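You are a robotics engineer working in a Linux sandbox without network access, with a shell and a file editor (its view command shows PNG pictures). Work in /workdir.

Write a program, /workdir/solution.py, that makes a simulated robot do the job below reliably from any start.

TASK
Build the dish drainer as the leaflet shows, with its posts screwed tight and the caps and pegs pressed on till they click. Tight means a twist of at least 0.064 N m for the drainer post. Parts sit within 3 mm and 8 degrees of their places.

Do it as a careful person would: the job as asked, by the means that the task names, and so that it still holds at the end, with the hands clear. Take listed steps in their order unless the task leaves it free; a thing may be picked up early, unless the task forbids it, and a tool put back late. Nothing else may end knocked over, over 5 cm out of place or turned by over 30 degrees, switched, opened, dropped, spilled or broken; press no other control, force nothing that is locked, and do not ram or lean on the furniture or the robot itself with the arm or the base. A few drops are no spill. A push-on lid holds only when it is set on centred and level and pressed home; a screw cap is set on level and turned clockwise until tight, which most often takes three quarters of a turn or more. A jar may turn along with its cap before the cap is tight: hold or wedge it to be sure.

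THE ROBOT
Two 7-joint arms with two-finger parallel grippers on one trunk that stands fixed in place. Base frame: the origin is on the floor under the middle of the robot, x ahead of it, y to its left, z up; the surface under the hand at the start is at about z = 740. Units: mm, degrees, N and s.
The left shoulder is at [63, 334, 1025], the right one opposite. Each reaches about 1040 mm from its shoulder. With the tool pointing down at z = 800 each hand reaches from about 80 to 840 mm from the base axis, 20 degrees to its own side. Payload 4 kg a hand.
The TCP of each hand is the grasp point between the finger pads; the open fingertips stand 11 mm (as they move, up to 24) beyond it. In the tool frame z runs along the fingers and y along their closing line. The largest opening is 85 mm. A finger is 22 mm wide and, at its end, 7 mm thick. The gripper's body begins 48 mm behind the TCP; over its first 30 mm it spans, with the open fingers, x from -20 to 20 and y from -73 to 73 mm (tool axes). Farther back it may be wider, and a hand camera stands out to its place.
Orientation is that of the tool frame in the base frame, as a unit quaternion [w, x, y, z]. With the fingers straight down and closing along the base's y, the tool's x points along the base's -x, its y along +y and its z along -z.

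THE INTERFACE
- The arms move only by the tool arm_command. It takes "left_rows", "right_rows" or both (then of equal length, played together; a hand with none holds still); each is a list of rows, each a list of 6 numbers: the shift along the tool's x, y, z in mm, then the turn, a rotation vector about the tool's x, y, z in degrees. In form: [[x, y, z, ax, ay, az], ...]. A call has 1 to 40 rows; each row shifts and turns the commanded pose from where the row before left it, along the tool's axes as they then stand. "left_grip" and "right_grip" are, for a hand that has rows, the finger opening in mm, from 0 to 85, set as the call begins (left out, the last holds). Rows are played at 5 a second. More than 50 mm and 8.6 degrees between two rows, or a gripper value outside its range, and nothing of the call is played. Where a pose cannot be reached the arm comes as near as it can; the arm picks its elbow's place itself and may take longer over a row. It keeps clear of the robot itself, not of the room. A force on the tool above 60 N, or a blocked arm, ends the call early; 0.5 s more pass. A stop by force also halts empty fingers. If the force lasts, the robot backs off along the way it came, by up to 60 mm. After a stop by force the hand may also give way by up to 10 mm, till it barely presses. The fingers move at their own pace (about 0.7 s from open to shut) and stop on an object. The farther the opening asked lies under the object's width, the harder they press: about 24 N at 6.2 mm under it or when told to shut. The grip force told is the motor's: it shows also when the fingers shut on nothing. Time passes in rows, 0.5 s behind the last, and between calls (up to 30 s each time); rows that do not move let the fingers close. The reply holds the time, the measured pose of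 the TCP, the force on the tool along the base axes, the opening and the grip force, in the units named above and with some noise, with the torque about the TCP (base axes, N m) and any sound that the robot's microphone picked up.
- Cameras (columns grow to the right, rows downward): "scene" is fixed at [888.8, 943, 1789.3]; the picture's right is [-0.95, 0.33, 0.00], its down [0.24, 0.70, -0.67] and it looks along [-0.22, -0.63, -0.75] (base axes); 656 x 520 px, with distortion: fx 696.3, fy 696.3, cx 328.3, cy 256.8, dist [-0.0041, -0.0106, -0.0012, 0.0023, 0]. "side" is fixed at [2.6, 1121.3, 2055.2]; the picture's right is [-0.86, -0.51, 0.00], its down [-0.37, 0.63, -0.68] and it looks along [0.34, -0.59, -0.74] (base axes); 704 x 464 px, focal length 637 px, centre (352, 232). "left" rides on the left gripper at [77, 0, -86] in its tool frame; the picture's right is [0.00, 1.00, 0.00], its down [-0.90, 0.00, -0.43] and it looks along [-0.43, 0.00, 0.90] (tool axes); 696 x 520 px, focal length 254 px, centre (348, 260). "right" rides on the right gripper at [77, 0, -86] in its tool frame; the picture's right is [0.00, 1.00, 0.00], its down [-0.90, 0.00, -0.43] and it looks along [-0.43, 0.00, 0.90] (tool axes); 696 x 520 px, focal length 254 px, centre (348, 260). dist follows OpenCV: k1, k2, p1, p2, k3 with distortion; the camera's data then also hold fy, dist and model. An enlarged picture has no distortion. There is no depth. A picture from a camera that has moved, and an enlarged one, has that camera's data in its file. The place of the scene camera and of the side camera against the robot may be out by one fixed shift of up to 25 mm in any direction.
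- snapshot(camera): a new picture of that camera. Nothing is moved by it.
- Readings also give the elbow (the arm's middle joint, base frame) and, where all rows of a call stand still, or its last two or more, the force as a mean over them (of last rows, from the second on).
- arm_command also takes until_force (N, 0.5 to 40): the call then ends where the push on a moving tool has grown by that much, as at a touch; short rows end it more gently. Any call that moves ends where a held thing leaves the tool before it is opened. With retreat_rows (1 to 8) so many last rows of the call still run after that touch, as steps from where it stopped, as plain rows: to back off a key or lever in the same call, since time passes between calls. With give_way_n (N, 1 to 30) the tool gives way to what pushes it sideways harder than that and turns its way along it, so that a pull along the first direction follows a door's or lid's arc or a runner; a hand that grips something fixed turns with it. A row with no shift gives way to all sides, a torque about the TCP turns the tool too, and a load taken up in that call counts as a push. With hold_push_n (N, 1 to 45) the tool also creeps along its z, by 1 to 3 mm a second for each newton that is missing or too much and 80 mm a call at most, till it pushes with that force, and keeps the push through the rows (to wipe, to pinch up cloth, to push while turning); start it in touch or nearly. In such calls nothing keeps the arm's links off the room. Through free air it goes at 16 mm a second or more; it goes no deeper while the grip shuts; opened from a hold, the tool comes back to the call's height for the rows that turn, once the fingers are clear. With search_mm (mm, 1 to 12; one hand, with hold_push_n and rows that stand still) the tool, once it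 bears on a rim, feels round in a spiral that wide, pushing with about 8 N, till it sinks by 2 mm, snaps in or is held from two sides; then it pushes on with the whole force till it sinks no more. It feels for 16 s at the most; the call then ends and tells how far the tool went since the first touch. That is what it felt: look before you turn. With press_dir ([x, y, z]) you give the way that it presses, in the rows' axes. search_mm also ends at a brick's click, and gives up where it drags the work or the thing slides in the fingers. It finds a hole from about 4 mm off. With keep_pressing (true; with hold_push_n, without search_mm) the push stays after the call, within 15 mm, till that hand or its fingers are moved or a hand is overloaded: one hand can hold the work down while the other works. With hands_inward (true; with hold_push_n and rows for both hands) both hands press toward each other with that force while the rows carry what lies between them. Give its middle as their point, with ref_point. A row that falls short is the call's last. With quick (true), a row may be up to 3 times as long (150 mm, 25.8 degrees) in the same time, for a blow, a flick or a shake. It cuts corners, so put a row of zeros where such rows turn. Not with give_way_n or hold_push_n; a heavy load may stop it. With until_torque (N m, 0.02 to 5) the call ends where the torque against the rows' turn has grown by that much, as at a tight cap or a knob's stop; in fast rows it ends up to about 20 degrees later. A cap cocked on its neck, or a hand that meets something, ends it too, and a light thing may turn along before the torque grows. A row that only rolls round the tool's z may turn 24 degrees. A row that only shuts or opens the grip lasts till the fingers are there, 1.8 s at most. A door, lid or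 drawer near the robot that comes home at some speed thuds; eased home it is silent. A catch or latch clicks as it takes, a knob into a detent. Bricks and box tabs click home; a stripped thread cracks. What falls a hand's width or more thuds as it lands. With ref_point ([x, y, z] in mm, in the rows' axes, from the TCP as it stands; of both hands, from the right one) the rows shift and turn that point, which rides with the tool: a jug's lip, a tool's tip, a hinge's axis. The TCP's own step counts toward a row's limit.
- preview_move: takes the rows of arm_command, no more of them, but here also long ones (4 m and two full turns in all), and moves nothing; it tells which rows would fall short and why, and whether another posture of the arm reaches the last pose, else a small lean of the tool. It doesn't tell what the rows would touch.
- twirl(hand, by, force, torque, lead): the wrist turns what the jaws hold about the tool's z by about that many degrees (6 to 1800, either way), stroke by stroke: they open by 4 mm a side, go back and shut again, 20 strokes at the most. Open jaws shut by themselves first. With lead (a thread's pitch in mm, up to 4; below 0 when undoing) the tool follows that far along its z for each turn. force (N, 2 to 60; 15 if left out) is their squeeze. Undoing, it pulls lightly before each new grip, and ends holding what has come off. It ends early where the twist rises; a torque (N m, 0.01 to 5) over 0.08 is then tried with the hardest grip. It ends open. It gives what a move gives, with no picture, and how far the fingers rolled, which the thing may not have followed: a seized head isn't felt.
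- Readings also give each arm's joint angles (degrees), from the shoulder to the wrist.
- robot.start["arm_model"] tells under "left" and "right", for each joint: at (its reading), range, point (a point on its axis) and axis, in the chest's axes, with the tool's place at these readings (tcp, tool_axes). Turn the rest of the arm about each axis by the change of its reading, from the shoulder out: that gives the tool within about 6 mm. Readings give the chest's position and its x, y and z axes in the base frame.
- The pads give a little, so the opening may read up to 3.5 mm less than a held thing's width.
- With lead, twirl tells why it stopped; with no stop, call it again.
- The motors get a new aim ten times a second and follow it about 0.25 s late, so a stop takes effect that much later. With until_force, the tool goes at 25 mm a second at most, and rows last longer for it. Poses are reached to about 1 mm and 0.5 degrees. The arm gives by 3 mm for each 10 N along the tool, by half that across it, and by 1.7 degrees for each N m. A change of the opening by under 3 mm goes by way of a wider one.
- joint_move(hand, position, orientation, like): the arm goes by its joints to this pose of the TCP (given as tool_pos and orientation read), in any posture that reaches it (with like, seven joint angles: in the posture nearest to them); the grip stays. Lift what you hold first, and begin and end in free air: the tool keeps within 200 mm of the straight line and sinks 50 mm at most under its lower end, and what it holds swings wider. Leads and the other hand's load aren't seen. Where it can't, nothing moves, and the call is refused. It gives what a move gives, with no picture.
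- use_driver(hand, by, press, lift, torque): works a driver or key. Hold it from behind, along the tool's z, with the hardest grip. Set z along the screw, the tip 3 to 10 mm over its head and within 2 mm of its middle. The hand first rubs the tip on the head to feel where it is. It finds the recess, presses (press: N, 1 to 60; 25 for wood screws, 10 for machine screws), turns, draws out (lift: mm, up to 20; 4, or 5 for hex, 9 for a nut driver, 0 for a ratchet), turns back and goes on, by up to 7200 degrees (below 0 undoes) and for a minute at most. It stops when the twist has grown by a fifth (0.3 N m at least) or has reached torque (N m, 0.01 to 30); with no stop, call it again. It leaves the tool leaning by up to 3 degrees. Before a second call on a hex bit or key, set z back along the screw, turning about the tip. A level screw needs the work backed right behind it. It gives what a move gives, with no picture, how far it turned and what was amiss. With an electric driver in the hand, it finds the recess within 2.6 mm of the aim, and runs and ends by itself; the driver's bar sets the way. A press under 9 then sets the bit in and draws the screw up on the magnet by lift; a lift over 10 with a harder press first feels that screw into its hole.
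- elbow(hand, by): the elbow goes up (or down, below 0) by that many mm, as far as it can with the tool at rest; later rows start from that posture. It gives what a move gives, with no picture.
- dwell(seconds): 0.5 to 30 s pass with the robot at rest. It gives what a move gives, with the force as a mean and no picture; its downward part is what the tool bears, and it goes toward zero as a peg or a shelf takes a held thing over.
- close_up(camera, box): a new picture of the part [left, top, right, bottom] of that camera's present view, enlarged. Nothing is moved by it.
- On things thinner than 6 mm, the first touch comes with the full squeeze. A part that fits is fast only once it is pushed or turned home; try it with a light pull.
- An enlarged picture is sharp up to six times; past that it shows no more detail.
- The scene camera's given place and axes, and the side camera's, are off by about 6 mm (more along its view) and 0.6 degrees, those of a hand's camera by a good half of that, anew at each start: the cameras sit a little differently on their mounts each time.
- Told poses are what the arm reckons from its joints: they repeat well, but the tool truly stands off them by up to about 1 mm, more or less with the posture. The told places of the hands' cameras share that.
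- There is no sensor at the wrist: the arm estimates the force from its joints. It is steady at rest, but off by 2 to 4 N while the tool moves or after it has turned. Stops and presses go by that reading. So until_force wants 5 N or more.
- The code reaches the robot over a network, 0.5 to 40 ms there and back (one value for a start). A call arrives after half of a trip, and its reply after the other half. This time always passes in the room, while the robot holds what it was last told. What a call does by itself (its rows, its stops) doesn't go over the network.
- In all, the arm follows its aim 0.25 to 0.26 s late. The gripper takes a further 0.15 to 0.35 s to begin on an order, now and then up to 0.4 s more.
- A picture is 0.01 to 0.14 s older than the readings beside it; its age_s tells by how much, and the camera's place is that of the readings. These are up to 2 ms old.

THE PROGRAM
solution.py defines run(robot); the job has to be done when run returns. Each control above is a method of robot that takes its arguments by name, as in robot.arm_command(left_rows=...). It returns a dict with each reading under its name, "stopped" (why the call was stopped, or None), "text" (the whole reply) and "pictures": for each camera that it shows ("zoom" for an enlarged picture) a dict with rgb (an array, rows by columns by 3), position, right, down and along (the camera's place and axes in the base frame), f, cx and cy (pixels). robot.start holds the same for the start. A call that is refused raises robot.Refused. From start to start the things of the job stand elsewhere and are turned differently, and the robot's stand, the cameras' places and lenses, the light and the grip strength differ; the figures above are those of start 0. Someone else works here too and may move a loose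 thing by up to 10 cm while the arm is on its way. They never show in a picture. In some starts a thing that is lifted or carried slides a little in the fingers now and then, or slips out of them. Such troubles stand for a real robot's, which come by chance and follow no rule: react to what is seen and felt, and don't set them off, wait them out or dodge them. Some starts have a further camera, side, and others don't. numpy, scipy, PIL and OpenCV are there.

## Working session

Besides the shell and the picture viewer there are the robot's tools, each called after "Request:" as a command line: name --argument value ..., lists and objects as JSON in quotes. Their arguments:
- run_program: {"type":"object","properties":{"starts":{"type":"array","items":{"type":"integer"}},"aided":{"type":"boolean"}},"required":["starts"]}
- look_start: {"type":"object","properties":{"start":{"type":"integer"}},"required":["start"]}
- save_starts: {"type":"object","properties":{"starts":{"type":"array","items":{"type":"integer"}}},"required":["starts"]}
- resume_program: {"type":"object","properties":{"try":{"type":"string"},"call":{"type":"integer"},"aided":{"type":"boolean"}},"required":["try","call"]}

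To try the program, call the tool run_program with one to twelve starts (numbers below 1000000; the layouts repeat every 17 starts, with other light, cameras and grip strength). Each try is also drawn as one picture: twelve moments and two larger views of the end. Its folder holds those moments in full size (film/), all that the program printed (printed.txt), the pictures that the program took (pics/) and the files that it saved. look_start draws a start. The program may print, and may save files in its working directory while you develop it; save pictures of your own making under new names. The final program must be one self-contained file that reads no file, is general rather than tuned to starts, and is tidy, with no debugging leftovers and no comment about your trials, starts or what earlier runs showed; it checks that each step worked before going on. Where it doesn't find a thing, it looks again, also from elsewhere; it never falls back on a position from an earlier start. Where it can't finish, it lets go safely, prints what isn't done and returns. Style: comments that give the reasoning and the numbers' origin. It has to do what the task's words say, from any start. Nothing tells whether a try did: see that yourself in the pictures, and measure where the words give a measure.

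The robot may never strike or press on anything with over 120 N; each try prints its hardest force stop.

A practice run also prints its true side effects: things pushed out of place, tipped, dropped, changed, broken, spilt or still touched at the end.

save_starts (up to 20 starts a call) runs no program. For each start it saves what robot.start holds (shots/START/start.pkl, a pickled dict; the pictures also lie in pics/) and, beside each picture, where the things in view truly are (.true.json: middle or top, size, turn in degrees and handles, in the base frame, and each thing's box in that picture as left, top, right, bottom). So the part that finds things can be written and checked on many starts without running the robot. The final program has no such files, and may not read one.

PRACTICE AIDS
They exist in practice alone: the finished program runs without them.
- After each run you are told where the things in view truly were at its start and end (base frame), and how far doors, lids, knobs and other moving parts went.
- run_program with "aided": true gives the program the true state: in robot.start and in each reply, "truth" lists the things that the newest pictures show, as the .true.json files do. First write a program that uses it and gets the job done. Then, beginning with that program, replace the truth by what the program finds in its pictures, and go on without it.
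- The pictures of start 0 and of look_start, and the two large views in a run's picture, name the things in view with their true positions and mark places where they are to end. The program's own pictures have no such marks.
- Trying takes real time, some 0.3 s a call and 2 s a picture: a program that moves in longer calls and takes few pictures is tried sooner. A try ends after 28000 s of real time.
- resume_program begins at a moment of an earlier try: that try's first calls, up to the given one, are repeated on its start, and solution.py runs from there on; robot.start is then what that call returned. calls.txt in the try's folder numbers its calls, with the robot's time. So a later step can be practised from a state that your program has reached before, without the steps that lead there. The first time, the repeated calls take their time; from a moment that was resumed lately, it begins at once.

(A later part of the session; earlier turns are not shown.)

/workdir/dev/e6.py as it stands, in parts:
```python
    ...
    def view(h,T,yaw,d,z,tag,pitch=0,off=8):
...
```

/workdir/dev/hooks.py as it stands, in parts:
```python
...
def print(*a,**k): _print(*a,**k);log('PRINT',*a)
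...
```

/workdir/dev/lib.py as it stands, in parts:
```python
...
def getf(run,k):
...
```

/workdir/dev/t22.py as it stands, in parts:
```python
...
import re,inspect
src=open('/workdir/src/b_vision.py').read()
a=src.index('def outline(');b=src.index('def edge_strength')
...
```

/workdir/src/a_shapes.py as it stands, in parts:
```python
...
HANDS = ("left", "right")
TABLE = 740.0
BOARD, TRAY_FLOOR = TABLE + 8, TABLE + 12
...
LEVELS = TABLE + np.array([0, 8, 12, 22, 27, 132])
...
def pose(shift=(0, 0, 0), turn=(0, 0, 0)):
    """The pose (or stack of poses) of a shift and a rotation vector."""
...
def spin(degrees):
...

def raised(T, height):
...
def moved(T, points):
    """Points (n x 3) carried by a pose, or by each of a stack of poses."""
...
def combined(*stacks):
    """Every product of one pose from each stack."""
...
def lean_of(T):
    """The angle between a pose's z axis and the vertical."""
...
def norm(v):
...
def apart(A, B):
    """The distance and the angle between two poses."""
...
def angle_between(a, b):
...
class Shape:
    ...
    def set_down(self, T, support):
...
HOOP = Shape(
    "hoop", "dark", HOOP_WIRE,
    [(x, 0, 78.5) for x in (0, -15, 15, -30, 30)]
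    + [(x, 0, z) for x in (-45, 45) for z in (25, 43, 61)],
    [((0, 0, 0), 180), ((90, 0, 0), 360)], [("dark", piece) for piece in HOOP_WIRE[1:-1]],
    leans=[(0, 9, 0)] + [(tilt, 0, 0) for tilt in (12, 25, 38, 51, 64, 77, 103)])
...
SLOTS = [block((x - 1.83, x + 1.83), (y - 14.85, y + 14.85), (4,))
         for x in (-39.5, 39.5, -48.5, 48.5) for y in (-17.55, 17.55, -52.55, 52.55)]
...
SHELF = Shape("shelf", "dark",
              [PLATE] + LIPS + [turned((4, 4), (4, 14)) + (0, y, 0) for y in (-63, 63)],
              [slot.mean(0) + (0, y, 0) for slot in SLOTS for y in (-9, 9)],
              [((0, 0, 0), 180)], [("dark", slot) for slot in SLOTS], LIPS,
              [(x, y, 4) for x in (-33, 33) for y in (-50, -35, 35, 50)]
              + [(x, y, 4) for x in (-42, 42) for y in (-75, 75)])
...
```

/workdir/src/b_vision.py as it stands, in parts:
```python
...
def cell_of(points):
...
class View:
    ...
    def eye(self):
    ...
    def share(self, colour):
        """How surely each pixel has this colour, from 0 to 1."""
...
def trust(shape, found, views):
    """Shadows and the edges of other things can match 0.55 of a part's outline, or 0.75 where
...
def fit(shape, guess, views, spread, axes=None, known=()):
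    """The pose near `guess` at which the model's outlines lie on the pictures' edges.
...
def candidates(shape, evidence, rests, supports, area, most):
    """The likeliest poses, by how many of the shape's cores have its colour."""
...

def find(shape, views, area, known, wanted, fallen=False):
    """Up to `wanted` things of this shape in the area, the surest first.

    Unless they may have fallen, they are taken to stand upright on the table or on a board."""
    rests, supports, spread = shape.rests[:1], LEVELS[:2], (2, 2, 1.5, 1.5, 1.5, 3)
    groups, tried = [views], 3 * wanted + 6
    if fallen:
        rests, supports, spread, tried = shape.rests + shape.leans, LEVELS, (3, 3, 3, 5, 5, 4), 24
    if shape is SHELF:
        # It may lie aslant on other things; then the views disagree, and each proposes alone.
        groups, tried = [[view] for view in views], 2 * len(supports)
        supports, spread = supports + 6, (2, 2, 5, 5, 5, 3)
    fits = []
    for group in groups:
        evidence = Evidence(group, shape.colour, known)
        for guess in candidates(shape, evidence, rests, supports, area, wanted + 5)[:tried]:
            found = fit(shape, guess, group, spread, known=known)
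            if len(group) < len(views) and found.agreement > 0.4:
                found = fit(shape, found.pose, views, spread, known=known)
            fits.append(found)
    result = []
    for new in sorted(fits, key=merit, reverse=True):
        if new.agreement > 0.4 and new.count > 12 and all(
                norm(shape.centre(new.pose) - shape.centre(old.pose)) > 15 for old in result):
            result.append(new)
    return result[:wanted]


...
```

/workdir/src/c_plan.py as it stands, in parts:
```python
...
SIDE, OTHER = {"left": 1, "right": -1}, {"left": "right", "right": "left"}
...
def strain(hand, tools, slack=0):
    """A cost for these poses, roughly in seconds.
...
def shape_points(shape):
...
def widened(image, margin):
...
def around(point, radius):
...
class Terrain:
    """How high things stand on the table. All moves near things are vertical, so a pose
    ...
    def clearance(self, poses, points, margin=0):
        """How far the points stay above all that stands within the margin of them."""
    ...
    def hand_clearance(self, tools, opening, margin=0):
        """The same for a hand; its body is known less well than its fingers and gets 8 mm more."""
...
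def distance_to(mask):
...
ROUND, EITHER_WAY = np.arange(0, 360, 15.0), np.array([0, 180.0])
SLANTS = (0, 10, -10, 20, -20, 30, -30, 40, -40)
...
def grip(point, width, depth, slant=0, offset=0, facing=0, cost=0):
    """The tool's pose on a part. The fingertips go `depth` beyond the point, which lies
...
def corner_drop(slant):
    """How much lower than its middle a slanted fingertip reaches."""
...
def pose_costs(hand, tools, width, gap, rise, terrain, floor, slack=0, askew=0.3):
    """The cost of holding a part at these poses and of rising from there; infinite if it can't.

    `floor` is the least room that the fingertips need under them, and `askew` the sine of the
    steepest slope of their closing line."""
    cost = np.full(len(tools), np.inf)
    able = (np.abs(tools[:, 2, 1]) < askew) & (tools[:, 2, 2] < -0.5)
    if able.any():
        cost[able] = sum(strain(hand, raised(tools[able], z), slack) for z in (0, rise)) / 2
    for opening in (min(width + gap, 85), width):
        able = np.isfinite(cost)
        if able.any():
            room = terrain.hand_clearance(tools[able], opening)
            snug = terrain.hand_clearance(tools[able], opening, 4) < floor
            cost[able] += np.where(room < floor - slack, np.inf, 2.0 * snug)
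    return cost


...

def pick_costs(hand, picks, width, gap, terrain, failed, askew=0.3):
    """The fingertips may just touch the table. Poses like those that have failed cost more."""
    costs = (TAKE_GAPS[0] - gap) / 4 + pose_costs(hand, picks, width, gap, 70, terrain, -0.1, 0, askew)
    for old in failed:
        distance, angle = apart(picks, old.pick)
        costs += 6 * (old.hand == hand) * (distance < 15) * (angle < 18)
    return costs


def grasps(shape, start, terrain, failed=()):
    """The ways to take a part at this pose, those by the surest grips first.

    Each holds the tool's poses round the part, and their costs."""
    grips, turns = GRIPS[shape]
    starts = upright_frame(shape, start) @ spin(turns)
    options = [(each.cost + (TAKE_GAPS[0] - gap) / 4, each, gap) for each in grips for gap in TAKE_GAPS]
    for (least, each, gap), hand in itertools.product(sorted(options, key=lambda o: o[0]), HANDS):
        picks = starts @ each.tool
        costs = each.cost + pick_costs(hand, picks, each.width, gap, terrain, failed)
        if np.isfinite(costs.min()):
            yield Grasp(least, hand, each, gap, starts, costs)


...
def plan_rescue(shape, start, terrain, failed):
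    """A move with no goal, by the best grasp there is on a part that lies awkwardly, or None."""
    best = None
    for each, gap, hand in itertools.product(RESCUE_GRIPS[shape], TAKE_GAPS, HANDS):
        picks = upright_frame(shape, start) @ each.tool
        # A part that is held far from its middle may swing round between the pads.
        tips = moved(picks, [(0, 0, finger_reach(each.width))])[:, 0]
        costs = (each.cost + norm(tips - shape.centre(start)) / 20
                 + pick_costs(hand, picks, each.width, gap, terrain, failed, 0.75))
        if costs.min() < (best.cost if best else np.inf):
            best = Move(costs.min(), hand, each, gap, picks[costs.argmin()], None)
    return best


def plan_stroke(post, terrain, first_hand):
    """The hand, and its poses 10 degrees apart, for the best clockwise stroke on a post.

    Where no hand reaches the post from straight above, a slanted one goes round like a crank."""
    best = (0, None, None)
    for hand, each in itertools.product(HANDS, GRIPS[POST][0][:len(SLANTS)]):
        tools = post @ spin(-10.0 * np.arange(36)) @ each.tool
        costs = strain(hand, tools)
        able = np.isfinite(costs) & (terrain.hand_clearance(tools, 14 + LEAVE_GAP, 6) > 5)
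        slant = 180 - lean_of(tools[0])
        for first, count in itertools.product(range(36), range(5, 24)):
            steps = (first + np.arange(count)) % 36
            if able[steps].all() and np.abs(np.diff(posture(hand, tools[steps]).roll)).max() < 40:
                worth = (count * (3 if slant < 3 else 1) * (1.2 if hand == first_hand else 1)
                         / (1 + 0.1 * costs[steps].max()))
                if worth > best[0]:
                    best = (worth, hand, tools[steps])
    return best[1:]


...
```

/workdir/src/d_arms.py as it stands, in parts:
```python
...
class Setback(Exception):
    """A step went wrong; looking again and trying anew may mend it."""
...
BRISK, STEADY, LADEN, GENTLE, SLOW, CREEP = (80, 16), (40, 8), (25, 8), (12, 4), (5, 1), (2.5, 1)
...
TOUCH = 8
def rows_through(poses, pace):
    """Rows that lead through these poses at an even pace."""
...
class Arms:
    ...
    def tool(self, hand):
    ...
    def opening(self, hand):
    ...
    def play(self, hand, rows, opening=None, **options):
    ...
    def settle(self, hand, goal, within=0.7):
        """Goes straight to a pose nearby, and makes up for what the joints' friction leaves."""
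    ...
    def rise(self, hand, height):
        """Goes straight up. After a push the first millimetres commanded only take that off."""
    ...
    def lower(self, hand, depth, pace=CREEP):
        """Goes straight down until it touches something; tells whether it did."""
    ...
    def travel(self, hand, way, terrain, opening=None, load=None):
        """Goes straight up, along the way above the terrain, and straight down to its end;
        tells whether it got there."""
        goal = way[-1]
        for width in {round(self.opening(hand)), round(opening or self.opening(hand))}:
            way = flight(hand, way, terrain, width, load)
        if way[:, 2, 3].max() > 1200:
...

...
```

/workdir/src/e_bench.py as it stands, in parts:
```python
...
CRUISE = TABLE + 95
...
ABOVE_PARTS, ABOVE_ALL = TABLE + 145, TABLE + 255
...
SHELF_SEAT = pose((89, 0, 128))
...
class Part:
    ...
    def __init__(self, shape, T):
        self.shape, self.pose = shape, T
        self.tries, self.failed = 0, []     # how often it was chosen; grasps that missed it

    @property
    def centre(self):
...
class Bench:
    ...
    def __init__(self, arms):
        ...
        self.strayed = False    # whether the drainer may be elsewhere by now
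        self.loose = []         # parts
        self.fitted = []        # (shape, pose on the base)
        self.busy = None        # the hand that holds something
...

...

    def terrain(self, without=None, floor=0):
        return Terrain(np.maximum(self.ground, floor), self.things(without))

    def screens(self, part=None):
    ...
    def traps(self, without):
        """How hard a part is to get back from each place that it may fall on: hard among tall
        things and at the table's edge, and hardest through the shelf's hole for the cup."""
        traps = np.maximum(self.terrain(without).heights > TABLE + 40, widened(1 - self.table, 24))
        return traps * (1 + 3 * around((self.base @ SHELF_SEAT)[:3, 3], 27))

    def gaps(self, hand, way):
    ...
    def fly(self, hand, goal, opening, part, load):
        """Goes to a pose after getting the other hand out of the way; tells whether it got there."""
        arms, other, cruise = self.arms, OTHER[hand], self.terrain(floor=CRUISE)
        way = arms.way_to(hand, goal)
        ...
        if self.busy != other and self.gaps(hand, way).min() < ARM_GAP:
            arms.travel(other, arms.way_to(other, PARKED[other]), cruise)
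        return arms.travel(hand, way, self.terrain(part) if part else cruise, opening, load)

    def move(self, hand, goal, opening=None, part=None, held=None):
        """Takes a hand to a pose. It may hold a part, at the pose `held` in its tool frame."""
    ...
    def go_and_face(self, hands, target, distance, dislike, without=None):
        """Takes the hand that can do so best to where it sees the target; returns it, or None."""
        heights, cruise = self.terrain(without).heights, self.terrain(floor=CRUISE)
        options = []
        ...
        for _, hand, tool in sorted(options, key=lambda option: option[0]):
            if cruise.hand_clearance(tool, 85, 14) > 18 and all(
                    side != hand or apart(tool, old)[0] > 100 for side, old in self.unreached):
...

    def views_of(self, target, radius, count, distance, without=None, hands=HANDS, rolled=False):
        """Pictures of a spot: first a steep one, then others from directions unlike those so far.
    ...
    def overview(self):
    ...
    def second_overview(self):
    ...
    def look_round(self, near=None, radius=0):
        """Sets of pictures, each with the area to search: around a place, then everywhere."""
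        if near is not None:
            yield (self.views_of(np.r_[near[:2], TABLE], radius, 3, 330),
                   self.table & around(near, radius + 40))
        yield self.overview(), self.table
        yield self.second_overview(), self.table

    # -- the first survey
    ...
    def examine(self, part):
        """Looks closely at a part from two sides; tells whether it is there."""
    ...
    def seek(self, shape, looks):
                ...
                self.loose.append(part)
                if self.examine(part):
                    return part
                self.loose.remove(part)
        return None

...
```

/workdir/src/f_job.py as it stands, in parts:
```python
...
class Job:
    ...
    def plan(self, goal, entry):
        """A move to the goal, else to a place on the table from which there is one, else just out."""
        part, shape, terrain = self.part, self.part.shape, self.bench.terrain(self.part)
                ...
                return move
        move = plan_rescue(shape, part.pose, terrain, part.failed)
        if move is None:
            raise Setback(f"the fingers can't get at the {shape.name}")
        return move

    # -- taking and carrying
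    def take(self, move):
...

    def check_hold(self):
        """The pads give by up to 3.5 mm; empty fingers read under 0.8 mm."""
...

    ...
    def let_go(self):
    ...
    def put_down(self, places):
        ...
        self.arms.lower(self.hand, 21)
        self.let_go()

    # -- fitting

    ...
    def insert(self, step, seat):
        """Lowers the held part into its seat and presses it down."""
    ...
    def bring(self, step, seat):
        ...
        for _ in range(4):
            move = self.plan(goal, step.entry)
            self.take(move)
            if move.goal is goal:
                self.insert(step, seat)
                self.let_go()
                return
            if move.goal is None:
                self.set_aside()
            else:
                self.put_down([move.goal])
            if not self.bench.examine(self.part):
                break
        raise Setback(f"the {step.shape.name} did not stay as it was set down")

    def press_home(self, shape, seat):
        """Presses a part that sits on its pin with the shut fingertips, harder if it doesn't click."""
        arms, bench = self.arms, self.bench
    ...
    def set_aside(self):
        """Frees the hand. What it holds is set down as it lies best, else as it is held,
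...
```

View /workdir/tmp/a.png

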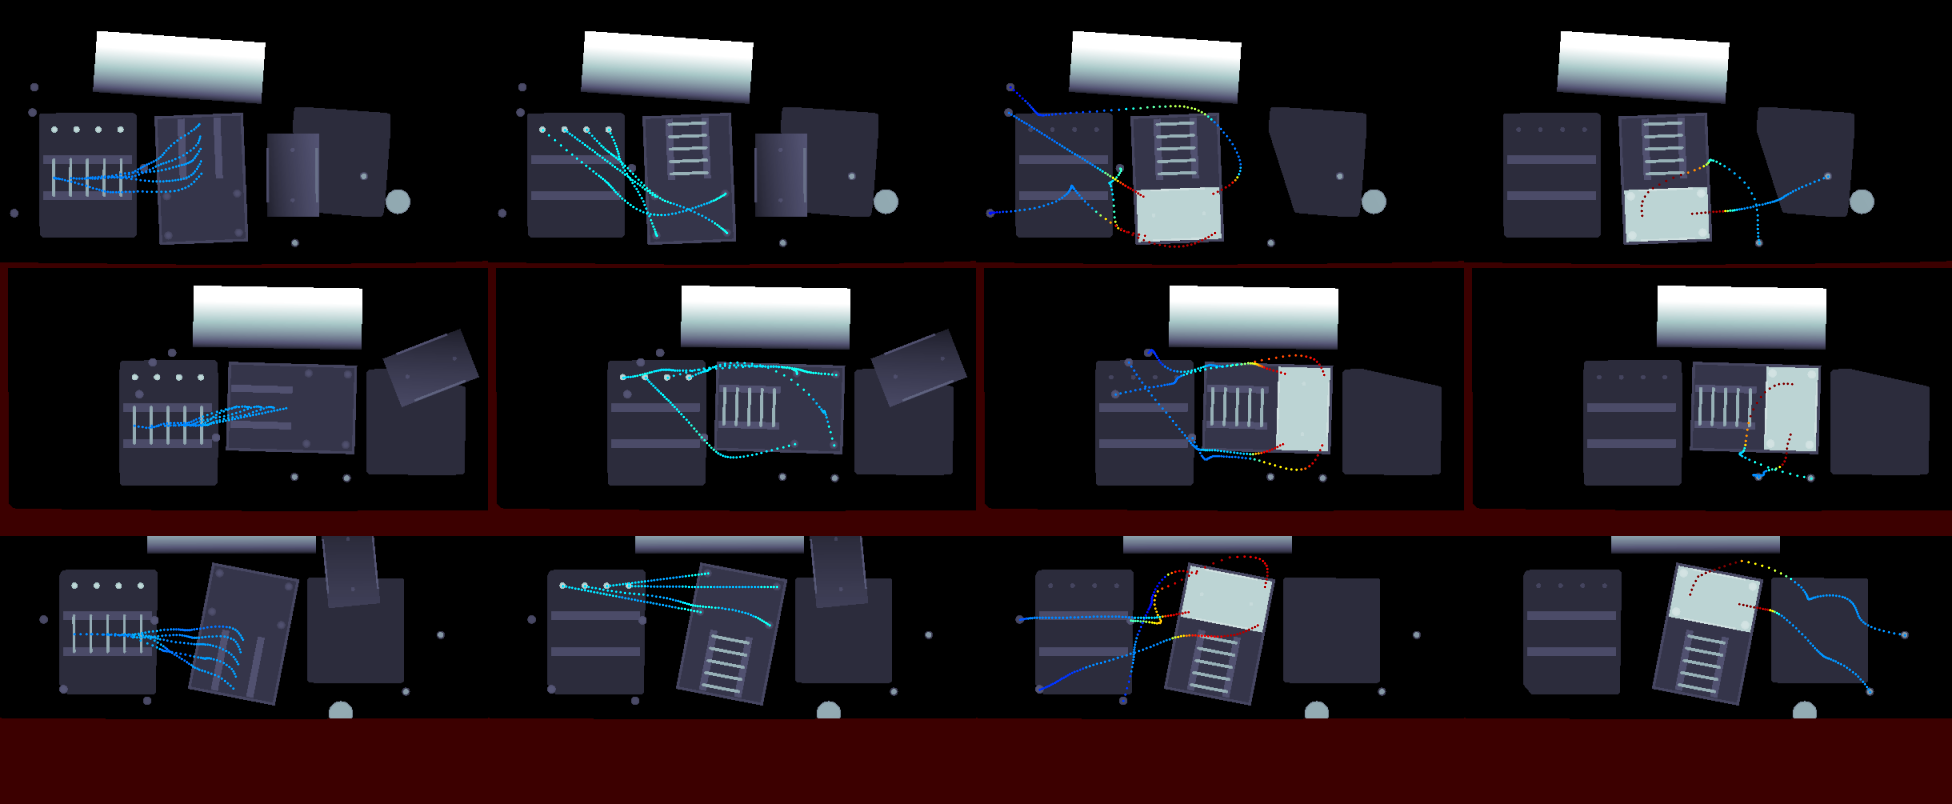

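```bash
cd /workdir; python3 - <<'E'
def sub(f,a,b,n=1):
    s=open(f).read();assert s.count(a)>=1,(f,a);assert n!=1 or s.count(a)==1,(f,a,s.count(a));open(f,'w').write(s.replace(a,b))
A,B,C,D,E,F=['src/'+x for x in('a_shapes.py','b_vision.py','c_plan.py','d_arms.py','e_bench.py','f_job.py')]
sub(E,'''        """How hard a part is to get back from each place that it may fall on: hard among tall
        things and at the table's edge, and hardest through the shelf's hole for the cup."""
        traps = np.maximum(self.terrain(without).heights > TABLE + 40, widened(1 - self.table, 24))
        return traps * (1 + 3 * around((self.base @ SHELF_SEAT)[:3, 3], 27))
''','''        """How hard a part is to get back from each place that it may fall on: 1 for tall things
        and the table's edge, 3 for the gaps between tall things and the shelf's hole."""
        tall = (self.terrain(without).heights > TABLE + 40).astype(np.uint8)
        gaps = (1 - widened(1 - widened(tall, 24), 26)) & (1 - tall)
        hole = tall & around((self.base @ SHELF_SEAT)[:3, 3], 27)
        return np.maximum(tall | widened(1 - self.table, 24), 3 * (gaps | hole))
''')
sub(B,'''def find(shape, views, area, known, wanted, fallen=False):''','''def slot_poses(view):
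    """The shelf's pose at any tilt, from the middles of its slots; a list of one or none.

    Two slots in line on each side fix the plate's plane. The right choice of them, and of the
    slots that they stand for, puts all the other slots on dark bars as well."""
    rims = cv2.findContours(np.uint8(view.share("dark") > 0.5), cv2.RETR_LIST, cv2.CHAIN_APPROX_NONE)[0]
    boxes = [cv2.boxPoints(cv2.minAreaRect(rim)) for rim in rims if len(rim) > 30]
    bars = [(box.mean(0), *sorted(np.diff(box[:3], axis=0), key=norm)) for box in boxes]
    bars = [(middle, along) for middle, across, along in bars if norm(along) > 4 * norm(across)]
    # Slots in line are 1.18 of their length apart.
    links = [np.array([a, b]) for (a, along), (b, _) in itertools.permutations(bars, 2)
             if min(norm(b - a - np.outer((1.18, -1.18), along))) < 0.15 * norm(along)]
    slots = np.array([slot.mean(0) for slot in SLOTS], np.float32)
    pairs = [slots[[a, b], :2] for a, b in np.argwhere(np.abs(cdist(slots, slots) - 35.05) < 0.2)
             if slots[a, 1] < slots[b, 1]]
    middles, best = np.array([middle for middle, _ in bars]), (7, None)
    for one, two in itertools.permutations(links, 2):
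        step, across = one[1] - one[0], two[0] - one[0]
        # Seen from above, the plate's x points to the right of its y.
        if angle_between(step, two[1] - two[0]) < 20 and across @ step[::-1] * (-1, 1) @ (1, 1) > step @ step:
            for left, right in itertools.product(pairs, pairs):
                if left[0, 0] < 0 < right[0, 0]:
                    mapping = cv2.getPerspectiveTransform(np.r_[left, right], np.r_[one, two])
                    uv = cv2.perspectiveTransform(slots[None, :, :2], mapping)[0]
                    score = (cdist(uv, middles).min(1) < 0.08 * norm(step)).sum()
                    best = max(best, (score, uv), key=lambda entry: entry[0])
    if best[1] is None:
        return []
    rays = (best[1] - view.centre) / view.focal
    _, turn, shift = cv2.solvePnP(slots, rays, np.eye(3), None)
    return [view.eye @ pose(shift[:, 0], np.degrees(turn[:, 0]))]


def find(shape, views, area, known, wanted, fallen=False):''')
sub(B,"across @ step[::-1] * (-1, 1) @ (1, 1) > step @ step","np.linalg.det([step, across]) > step @ step")
E
cat > dev/t43.py <<'E'
exec(open('/workdir/dev/lib.py').read())
ims=[]
for run,k in [('016_start31',186),('016_start31',187),('016_start31',188),('016_start18',142),('016_start18',143),('016_start18',141),('016_start50',159),('016_start50',160),('016_start50',161),('016_start50',162),('016_start23',203)]:
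    F=getf(run,k);V=F['views']
    for v in V:
        t=time.time();G=slot_poses(v);t=time.time()-t
        for g in G:
            f=fit(SHELF,g,[v],(2,2,5,3,3,2));f2=fit(SHELF,f.pose,V,(2,2,5,5,5,3))
            print(run,k,v.n,'%.1fs'%t,g[:3,3],'lean %.0f'%lean_of(g),'a %.2f %.2f'%(f.agreement,f2.agreement),f2.pose[:3,3],'%.0f'%lean_of(f2.pose),'trust %.2f'%trust(SHELF,f2,V))
        if not G: print(run,k,v.n,'none %.1fs'%t)
E
python3 dev/t43.py
```

```text
016_start31 186 1087 0.2s [ 490.27 -211.06  840.01] lean 20 a 0.99 0.97 [ 490.23 -211.06  840.44] 20 trust 1.30
016_start31 186 1094 0.1s [ 490.25 -211.04  840.65] lean 20 a 0.98 0.97 [ 490.23 -211.06  840.44] 20 trust 1.30
016_start31 187 1097 0.1s [ 490.41 -211.24  840.02] lean 20 a 0.99 0.96 [ 490.42 -211.19  840.15] 20 trust 1.29
016_start31 187 1100 0.1s [ 490.54 -210.43  841.37] lean 20 a 0.98 0.96 [ 490.44 -211.2   840.14] 20 trust 1.30
016_start31 188 1223 0.2s [ 490.69 -211.22  840.09] lean 20 a 0.98 0.94 [ 490.75 -211.14  840.94] 20 trust 1.27
016_start31 188 1226 0.1s [ 490.86 -210.58  840.6 ] lean 20 a 0.94 0.93 [ 490.76 -211.14  840.94] 20 trust 1.26
016_start18 142 632 0.1s [ 516.63 -197.3   833.34] lean 23 a 0.90 0.95 [ 516.5  -197.59  834.42] 22 trust 1.28
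016_start18 142 635 0.2s [1421.83 -643.09   65.27] lean 59 a 0.96 0.96 [1421.84 -643.23   65.41] 59 trust 1.12
016_start18 143 648 0.1s [ 516.57 -197.82  834.07] lean 22 a 0.98 0.94 [ 516.66 -197.74  833.72] 22 trust 1.28
016_start18 143 651 0.1s [ 516.85 -197.64  833.61] lean 22 a 0.95 0.95 [ 516.65 -197.74  833.71] 22 trust 1.29
016_start18 141 625 0.0s [ 516.26 -225.74  885.55] lean 3 a 1.00 0.91 [ 515.22 -225.39  886.48] 0 trust 1.07
016_start18 141 628 0.0s [ 518.24 -196.15  836.12] lean 21 a 1.00 0.43 [ 516.68 -197.75  834.87] 21 trust 0.61
016_start50 159 787 0.1s [ 537.58 -112.79  802.8 ] lean 52 a 0.99 0.80 [ 537.19 -112.75  802.28] 52 trust 0.94
016_start50 159 790 none 0.0s
016_start50 160 1043 0.0s [ 537.38 -112.22  804.9 ] lean 53 a 0.80 0.98 [ 537.04 -112.4   803.19] 52 trust 1.25
016_start50 160 1049 0.1s [ 537.2  -112.46  803.35] lean 53 a 0.96 0.97 [ 537.03 -112.4   803.18] 52 trust 1.24
016_start50 161 1052 0.1s [ 537.3  -112.77  801.3 ] lean 52 a 0.84 0.96 [ 537.24 -112.79  802.64] 52 trust 1.26
016_start50 161 1055 0.1s [ 537.28 -113.01  802.52] lean 52 a 0.90 0.95 [ 537.24 -112.79  802.63] 52 trust 1.25
016_start50 162 1058 0.1s [ 537.36 -113.17  801.99] lean 52 a 0.97 0.95 [ 537.81 -112.61  803.82] 52 trust 1.20
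016_start50 162 1061 none 0.0s
016_start23 203 1019 0.1s [436.26 -71.45 867.87] lean 2 a 1.00 1.00 [435.87 -71.17 869.1 ] 0 trust 1.24
016_start23 203 1022 none 0.0s
```

```bash
cd /workdir; python3 - <<'E'
def sub(f,a,b,n=1):
    s=open(f).read();assert s.count(a)>=1,(f,a);assert n!=1 or s.count(a)==1,(f,a,s.count(a));open(f,'w').write(s.replace(a,b))
A,B,C,D,E,F=['src/'+x for x in('a_shapes.py','b_vision.py','c_plan.py','d_arms.py','e_bench.py','f_job.py')]
# vision
sub(B,'''    return [view.eye @ pose(shift[:, 0], np.degrees(turn[:, 0]))]
''','''    T = view.eye @ pose(shift[:, 0], np.degrees(turn[:, 0]))
    # The small drawings on the leaflet look like a shelf far behind and below it.
    return [T] if T[2, 3] > TABLE - 15 else []
''')
sub(B,'''        rests, supports, spread, tried = shape.rests + shape.leans, LEVELS, (3, 3, 3, 5, 5, 4), 24
''','''        rests, supports, spread, tried = shape.rests + shape.leans, LEVELS, (3, 3, 3, 5, 5, 4), 24
''')
sub(B,'''        for guess in candidates(shape, evidence, rests, supports, area, wanted + 5)[:tried]:
''','''        guesses = candidates(shape, evidence, rests, supports, area, wanted + 5)[:tried]
        for guess in (fallen and shape is SHELF and slot_poses(group[0])) or guesses:
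''')
# plan
sub(C,'''    cost = np.full(len(tools), np.inf)
    able = (np.abs(tools[:, 2, 1]) < askew) & (tools[:, 2, 2] < -0.5)
    if able.any():
        cost[able] = sum(strain(hand, raised(tools[able], z), slack) for z in (0, rise)) / 2
''','''    slope = np.abs(tools[:, 2, 1])
    cost = np.where((slope < askew) & (tools[:, 2, 2] < -0.5), 20 * slope ** 2, np.inf)
    able = np.isfinite(cost)
    if able.any():
        cost[able] += sum(strain(hand, raised(tools[able], z), slack) for z in (0, rise)) / 2
''')
sub(C,"def pick_costs(hand, picks, width, gap, terrain, failed, askew=0.3):","def pick_costs(hand, picks, width, gap, terrain, failed, askew):")
sub(C,"costs = each.cost + pick_costs(hand, picks, each.width, gap, terrain, failed)","askew = 0.55 if shape in (HOOP, SHELF) else 0.3\n        costs = each.cost + pick_costs(hand, picks, each.width, gap, terrain, failed, askew)")
sub(C,"gap, terrain, failed, 0.75))","gap, terrain, failed, 0.82))")
sub(C,'''def plan_stroke(''','''# Shut fingers with their tips 2 mm off the ground, behind a point that is to go along x.
PUSHERS = combined(pose([(-18, y, 2) for y in (0, 4, -4, 8, -8)]), spin(np.arange(0, 360, 90)),
                   np.array([grip((0, 0, corner_drop(slant)), 0, 0, slant).tool for slant in SLANTS]))


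def plan_push(shape, start, terrain, crowded, table):
    """For a part that lies too close by a wall for any grip: the hand, its pose and the shift
    of the push that gains the part most room, or None. Only `crowded` has the part in it."""
    points, cores = moved(start, shape_points(shape)), moved(start, shape.cores)
    floor = points[:, 2].min()
    room = np.minimum(distance_to(terrain.heights > floor + 4), distance_to(1 - table) - 50)
    # A finger needs 20 mm beside the part's middle line; beside a tall thing it needs more.
    room = np.minimum(np.minimum(room, distance_to(terrain.heights > floor + 40) / 2), 24)
    best, heading = (room[cell_of(cores)].max() + 1, None), np.degrees(np.arctan2(*start[1::-1, 2]))
    for yaw, length, hand in itertools.product(heading + ROUND, (25, 50, 100, 150), HANDS):
        ahead = spin(yaw)[:3, 0]
        shifts = pose(np.outer(np.arange(0, length + 1, 6.25), ahead))
        gain = room[cell_of(cores + length * ahead)].max() - length / 25
        if gain > best[0] and terrain.clearance(shifts, cores).min() > 2:
            rear = points[points @ ahead < (points @ ahead).min() + 3].mean(0)
            tools = pose((*rear[:2], floor)) @ spin(yaw) @ PUSHERS
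            costs = strain(hand, tools) + strain(hand, shifts[-1] @ tools) + np.arange(len(tools)) / 100
            for ground, shift in [(crowded, shifts[0])] + [(terrain, shift) for shift in shifts[::2]]:
                able = np.isfinite(costs)
                costs[able] += np.where(ground.hand_clearance(shift @ tools[able], 0) < 0, np.inf, 0)
            if gain - costs.min() / 4 > best[0]:
                best = (gain - costs.min() / 4, (hand, tools[costs.argmin()], shifts[-1]))
    return best[1]


def plan_stroke(''')
sub(D,"for width in {round(self.opening(hand)), round(opening or self.opening(hand))}:","for width in {round(each) for each in (self.opening(hand), opening) if each is not None}:")
# bench
sub(E,'''        self.tries, self.failed = 0, []     # how often it was chosen; grasps that missed it
''','''        self.tries, self.failed = 0, []     # how often it was chosen; grasps that missed it
        self.dropped = False
''')
sub(E,'''        self.loose = []         # parts
''','''        self.searching = False  # whether the hands are out looking for a missing thing
        self.loose = []         # parts
''')
sub(E,'''    def terrain(self, without=None, floor=0):
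        return Terrain(np.maximum(self.ground, floor), self.things(without))
''','''    def terrain(self, without=None):
        return Terrain(self.ground, self.things(without))

    def airspace(self):
        """The terrain for an empty hand. A missing part may stand anywhere, also on the drainer."""
        things = self.things()
        if self.searching:
            things += [(shape, raised(self.base @ T, 70)) for shape, T in self.fitted]
        return Terrain(np.maximum(self.ground, ABOVE_PARTS if self.searching else CRUISE), things)
''')
sub(E,"arms, other, cruise = self.arms, OTHER[hand], self.terrain(floor=CRUISE)","arms, other, airspace = self.arms, OTHER[hand], self.airspace()")
sub(E,"PARKED[other]), cruise)","PARKED[other]), airspace)")
sub(E,"if part else cruise,","if part else airspace,")
sub(E,"heights, cruise = self.terrain(without).heights, self.terrain(floor=CRUISE)","heights, airspace = self.terrain(without).heights, self.airspace()")
sub(E,"if cruise.hand_clearance","if airspace.hand_clearance")
sub(E,'''        if near is not None:
            yield (self.views_of(np.r_[near[:2], TABLE], radius, 3, 330),
                   self.table & around(near, radius + 40))
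        yield self.overview(), self.table
        yield self.second_overview(), self.table
''','''        def nearby():
            return self.views_of(np.r_[near[:2], TABLE + 30], radius, 3, 350)

        for look in (nearby, self.overview, self.second_overview)[near is None:]:
            self.searching = True
            try:
                views = look()
            finally:
                self.searching = False
            yield views, self.table & around(near, radius + 40) if look is nearby else self.table
''')
sub(E,'''        if self.examine(part):
            return part
        self.loose.remove(part)
''','''        if not part.dropped and self.examine(part):
            return part
        self.loose.remove(part)
''')
# job
sub(F,'''        """A move to the goal, else to a place on the table from which there is one, else just out."""''','''        """A move to the goal, else to a place from which there is one, else just out, else None."""''')
sub(F,'''        move = plan_rescue(shape, part.pose, terrain, part.failed)
        if move is None:
            raise Setback(f"the fingers can't get at the {shape.name}")
        return move
''','''        return plan_rescue(shape, part.pose, terrain, part.failed)
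''')
sub(F,'''    def check_hold(self):''','''    def push_clear(self):
        """Pushes the part with the shut fingers to where there is more room; tells whether it did."""
        arms, bench, part = self.arms, self.bench, self.part
        push = plan_push(part.shape, part.pose, bench.terrain(part), bench.terrain(), bench.table)
        if push is None:
            return False
        self.hand, first, shift = push
        bench.move(self.hand, raised(first, 40), 0)
        arms.settle(self.hand, raised(first, 30), 1)
        arms.lower(self.hand, 30, SLOW)
        if self.tool[2, 3] - first[2, 3] > 6:
            raise Setback(f"the fingers met something beside the {part.shape.name}")
        first = self.tool
        arms.play(self.hand, rows_through(np.array([first, shift @ first]), SLOW), until_force=TOUCH)
        part.pose, part.failed = pose(self.tool[:3, 3] - first[:3, 3]) @ part.pose, []
        arms.rise(self.hand, 45)
        return True

    def check_hold(self):''')
sub(F,'''            move = self.plan(goal, step.entry)
            self.take(move)
            if move.goal is goal:
                self.insert(step, seat)
                self.let_go()
                return
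            if move.goal is None:
                self.set_aside()
            else:
                self.put_down([move.goal])
''','''            move = self.plan(goal, step.entry)
            if (move is None or len(self.part.failed) > 1) and self.push_clear():
                pass
            elif move is None:
                raise Setback(f"the fingers can't get at the {step.shape.name}")
            else:
                self.take(move)
                if move.goal is goal:
                    self.insert(step, seat)
                    self.let_go()
                    return
                if move.goal is None:
                    self.set_aside()
                else:
                    self.put_down([move.goal])
''')
sub(F,'''        self.let_go()
        part.pose = part.shape.set_down(part.pose, min(self.bench.ground[cell_of(part.centre)], BOARD))
''','''        self.let_go()
        part.dropped = True
''')
E
sed -n '/def set_aside/,/def recover/p' src/f_job.py
```

```text
    def set_aside(self):
        """Frees the hand. What it holds is set down as it lies best, else as it is held,
        and at the worst right where it is."""
        arms, part = self.arms, self.part
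        as_held = [(part.shape.set_down(self.tool @ self.held, 0), 360)]
        for places in self.stable_places((self.hand,)), self.free_places(as_held, (self.hand,)):
            with contextlib.suppress(Setback):
                self.check_hold()
                self.put_down(places)
            if not self.bench.busy:
                return
        if arms.opening(self.hand) > 0.8:
            arms.lower(self.hand, self.tool[2, 3] - TABLE, SLOW)
        self.let_go()
        part.dropped = True

    def recover(self):
```

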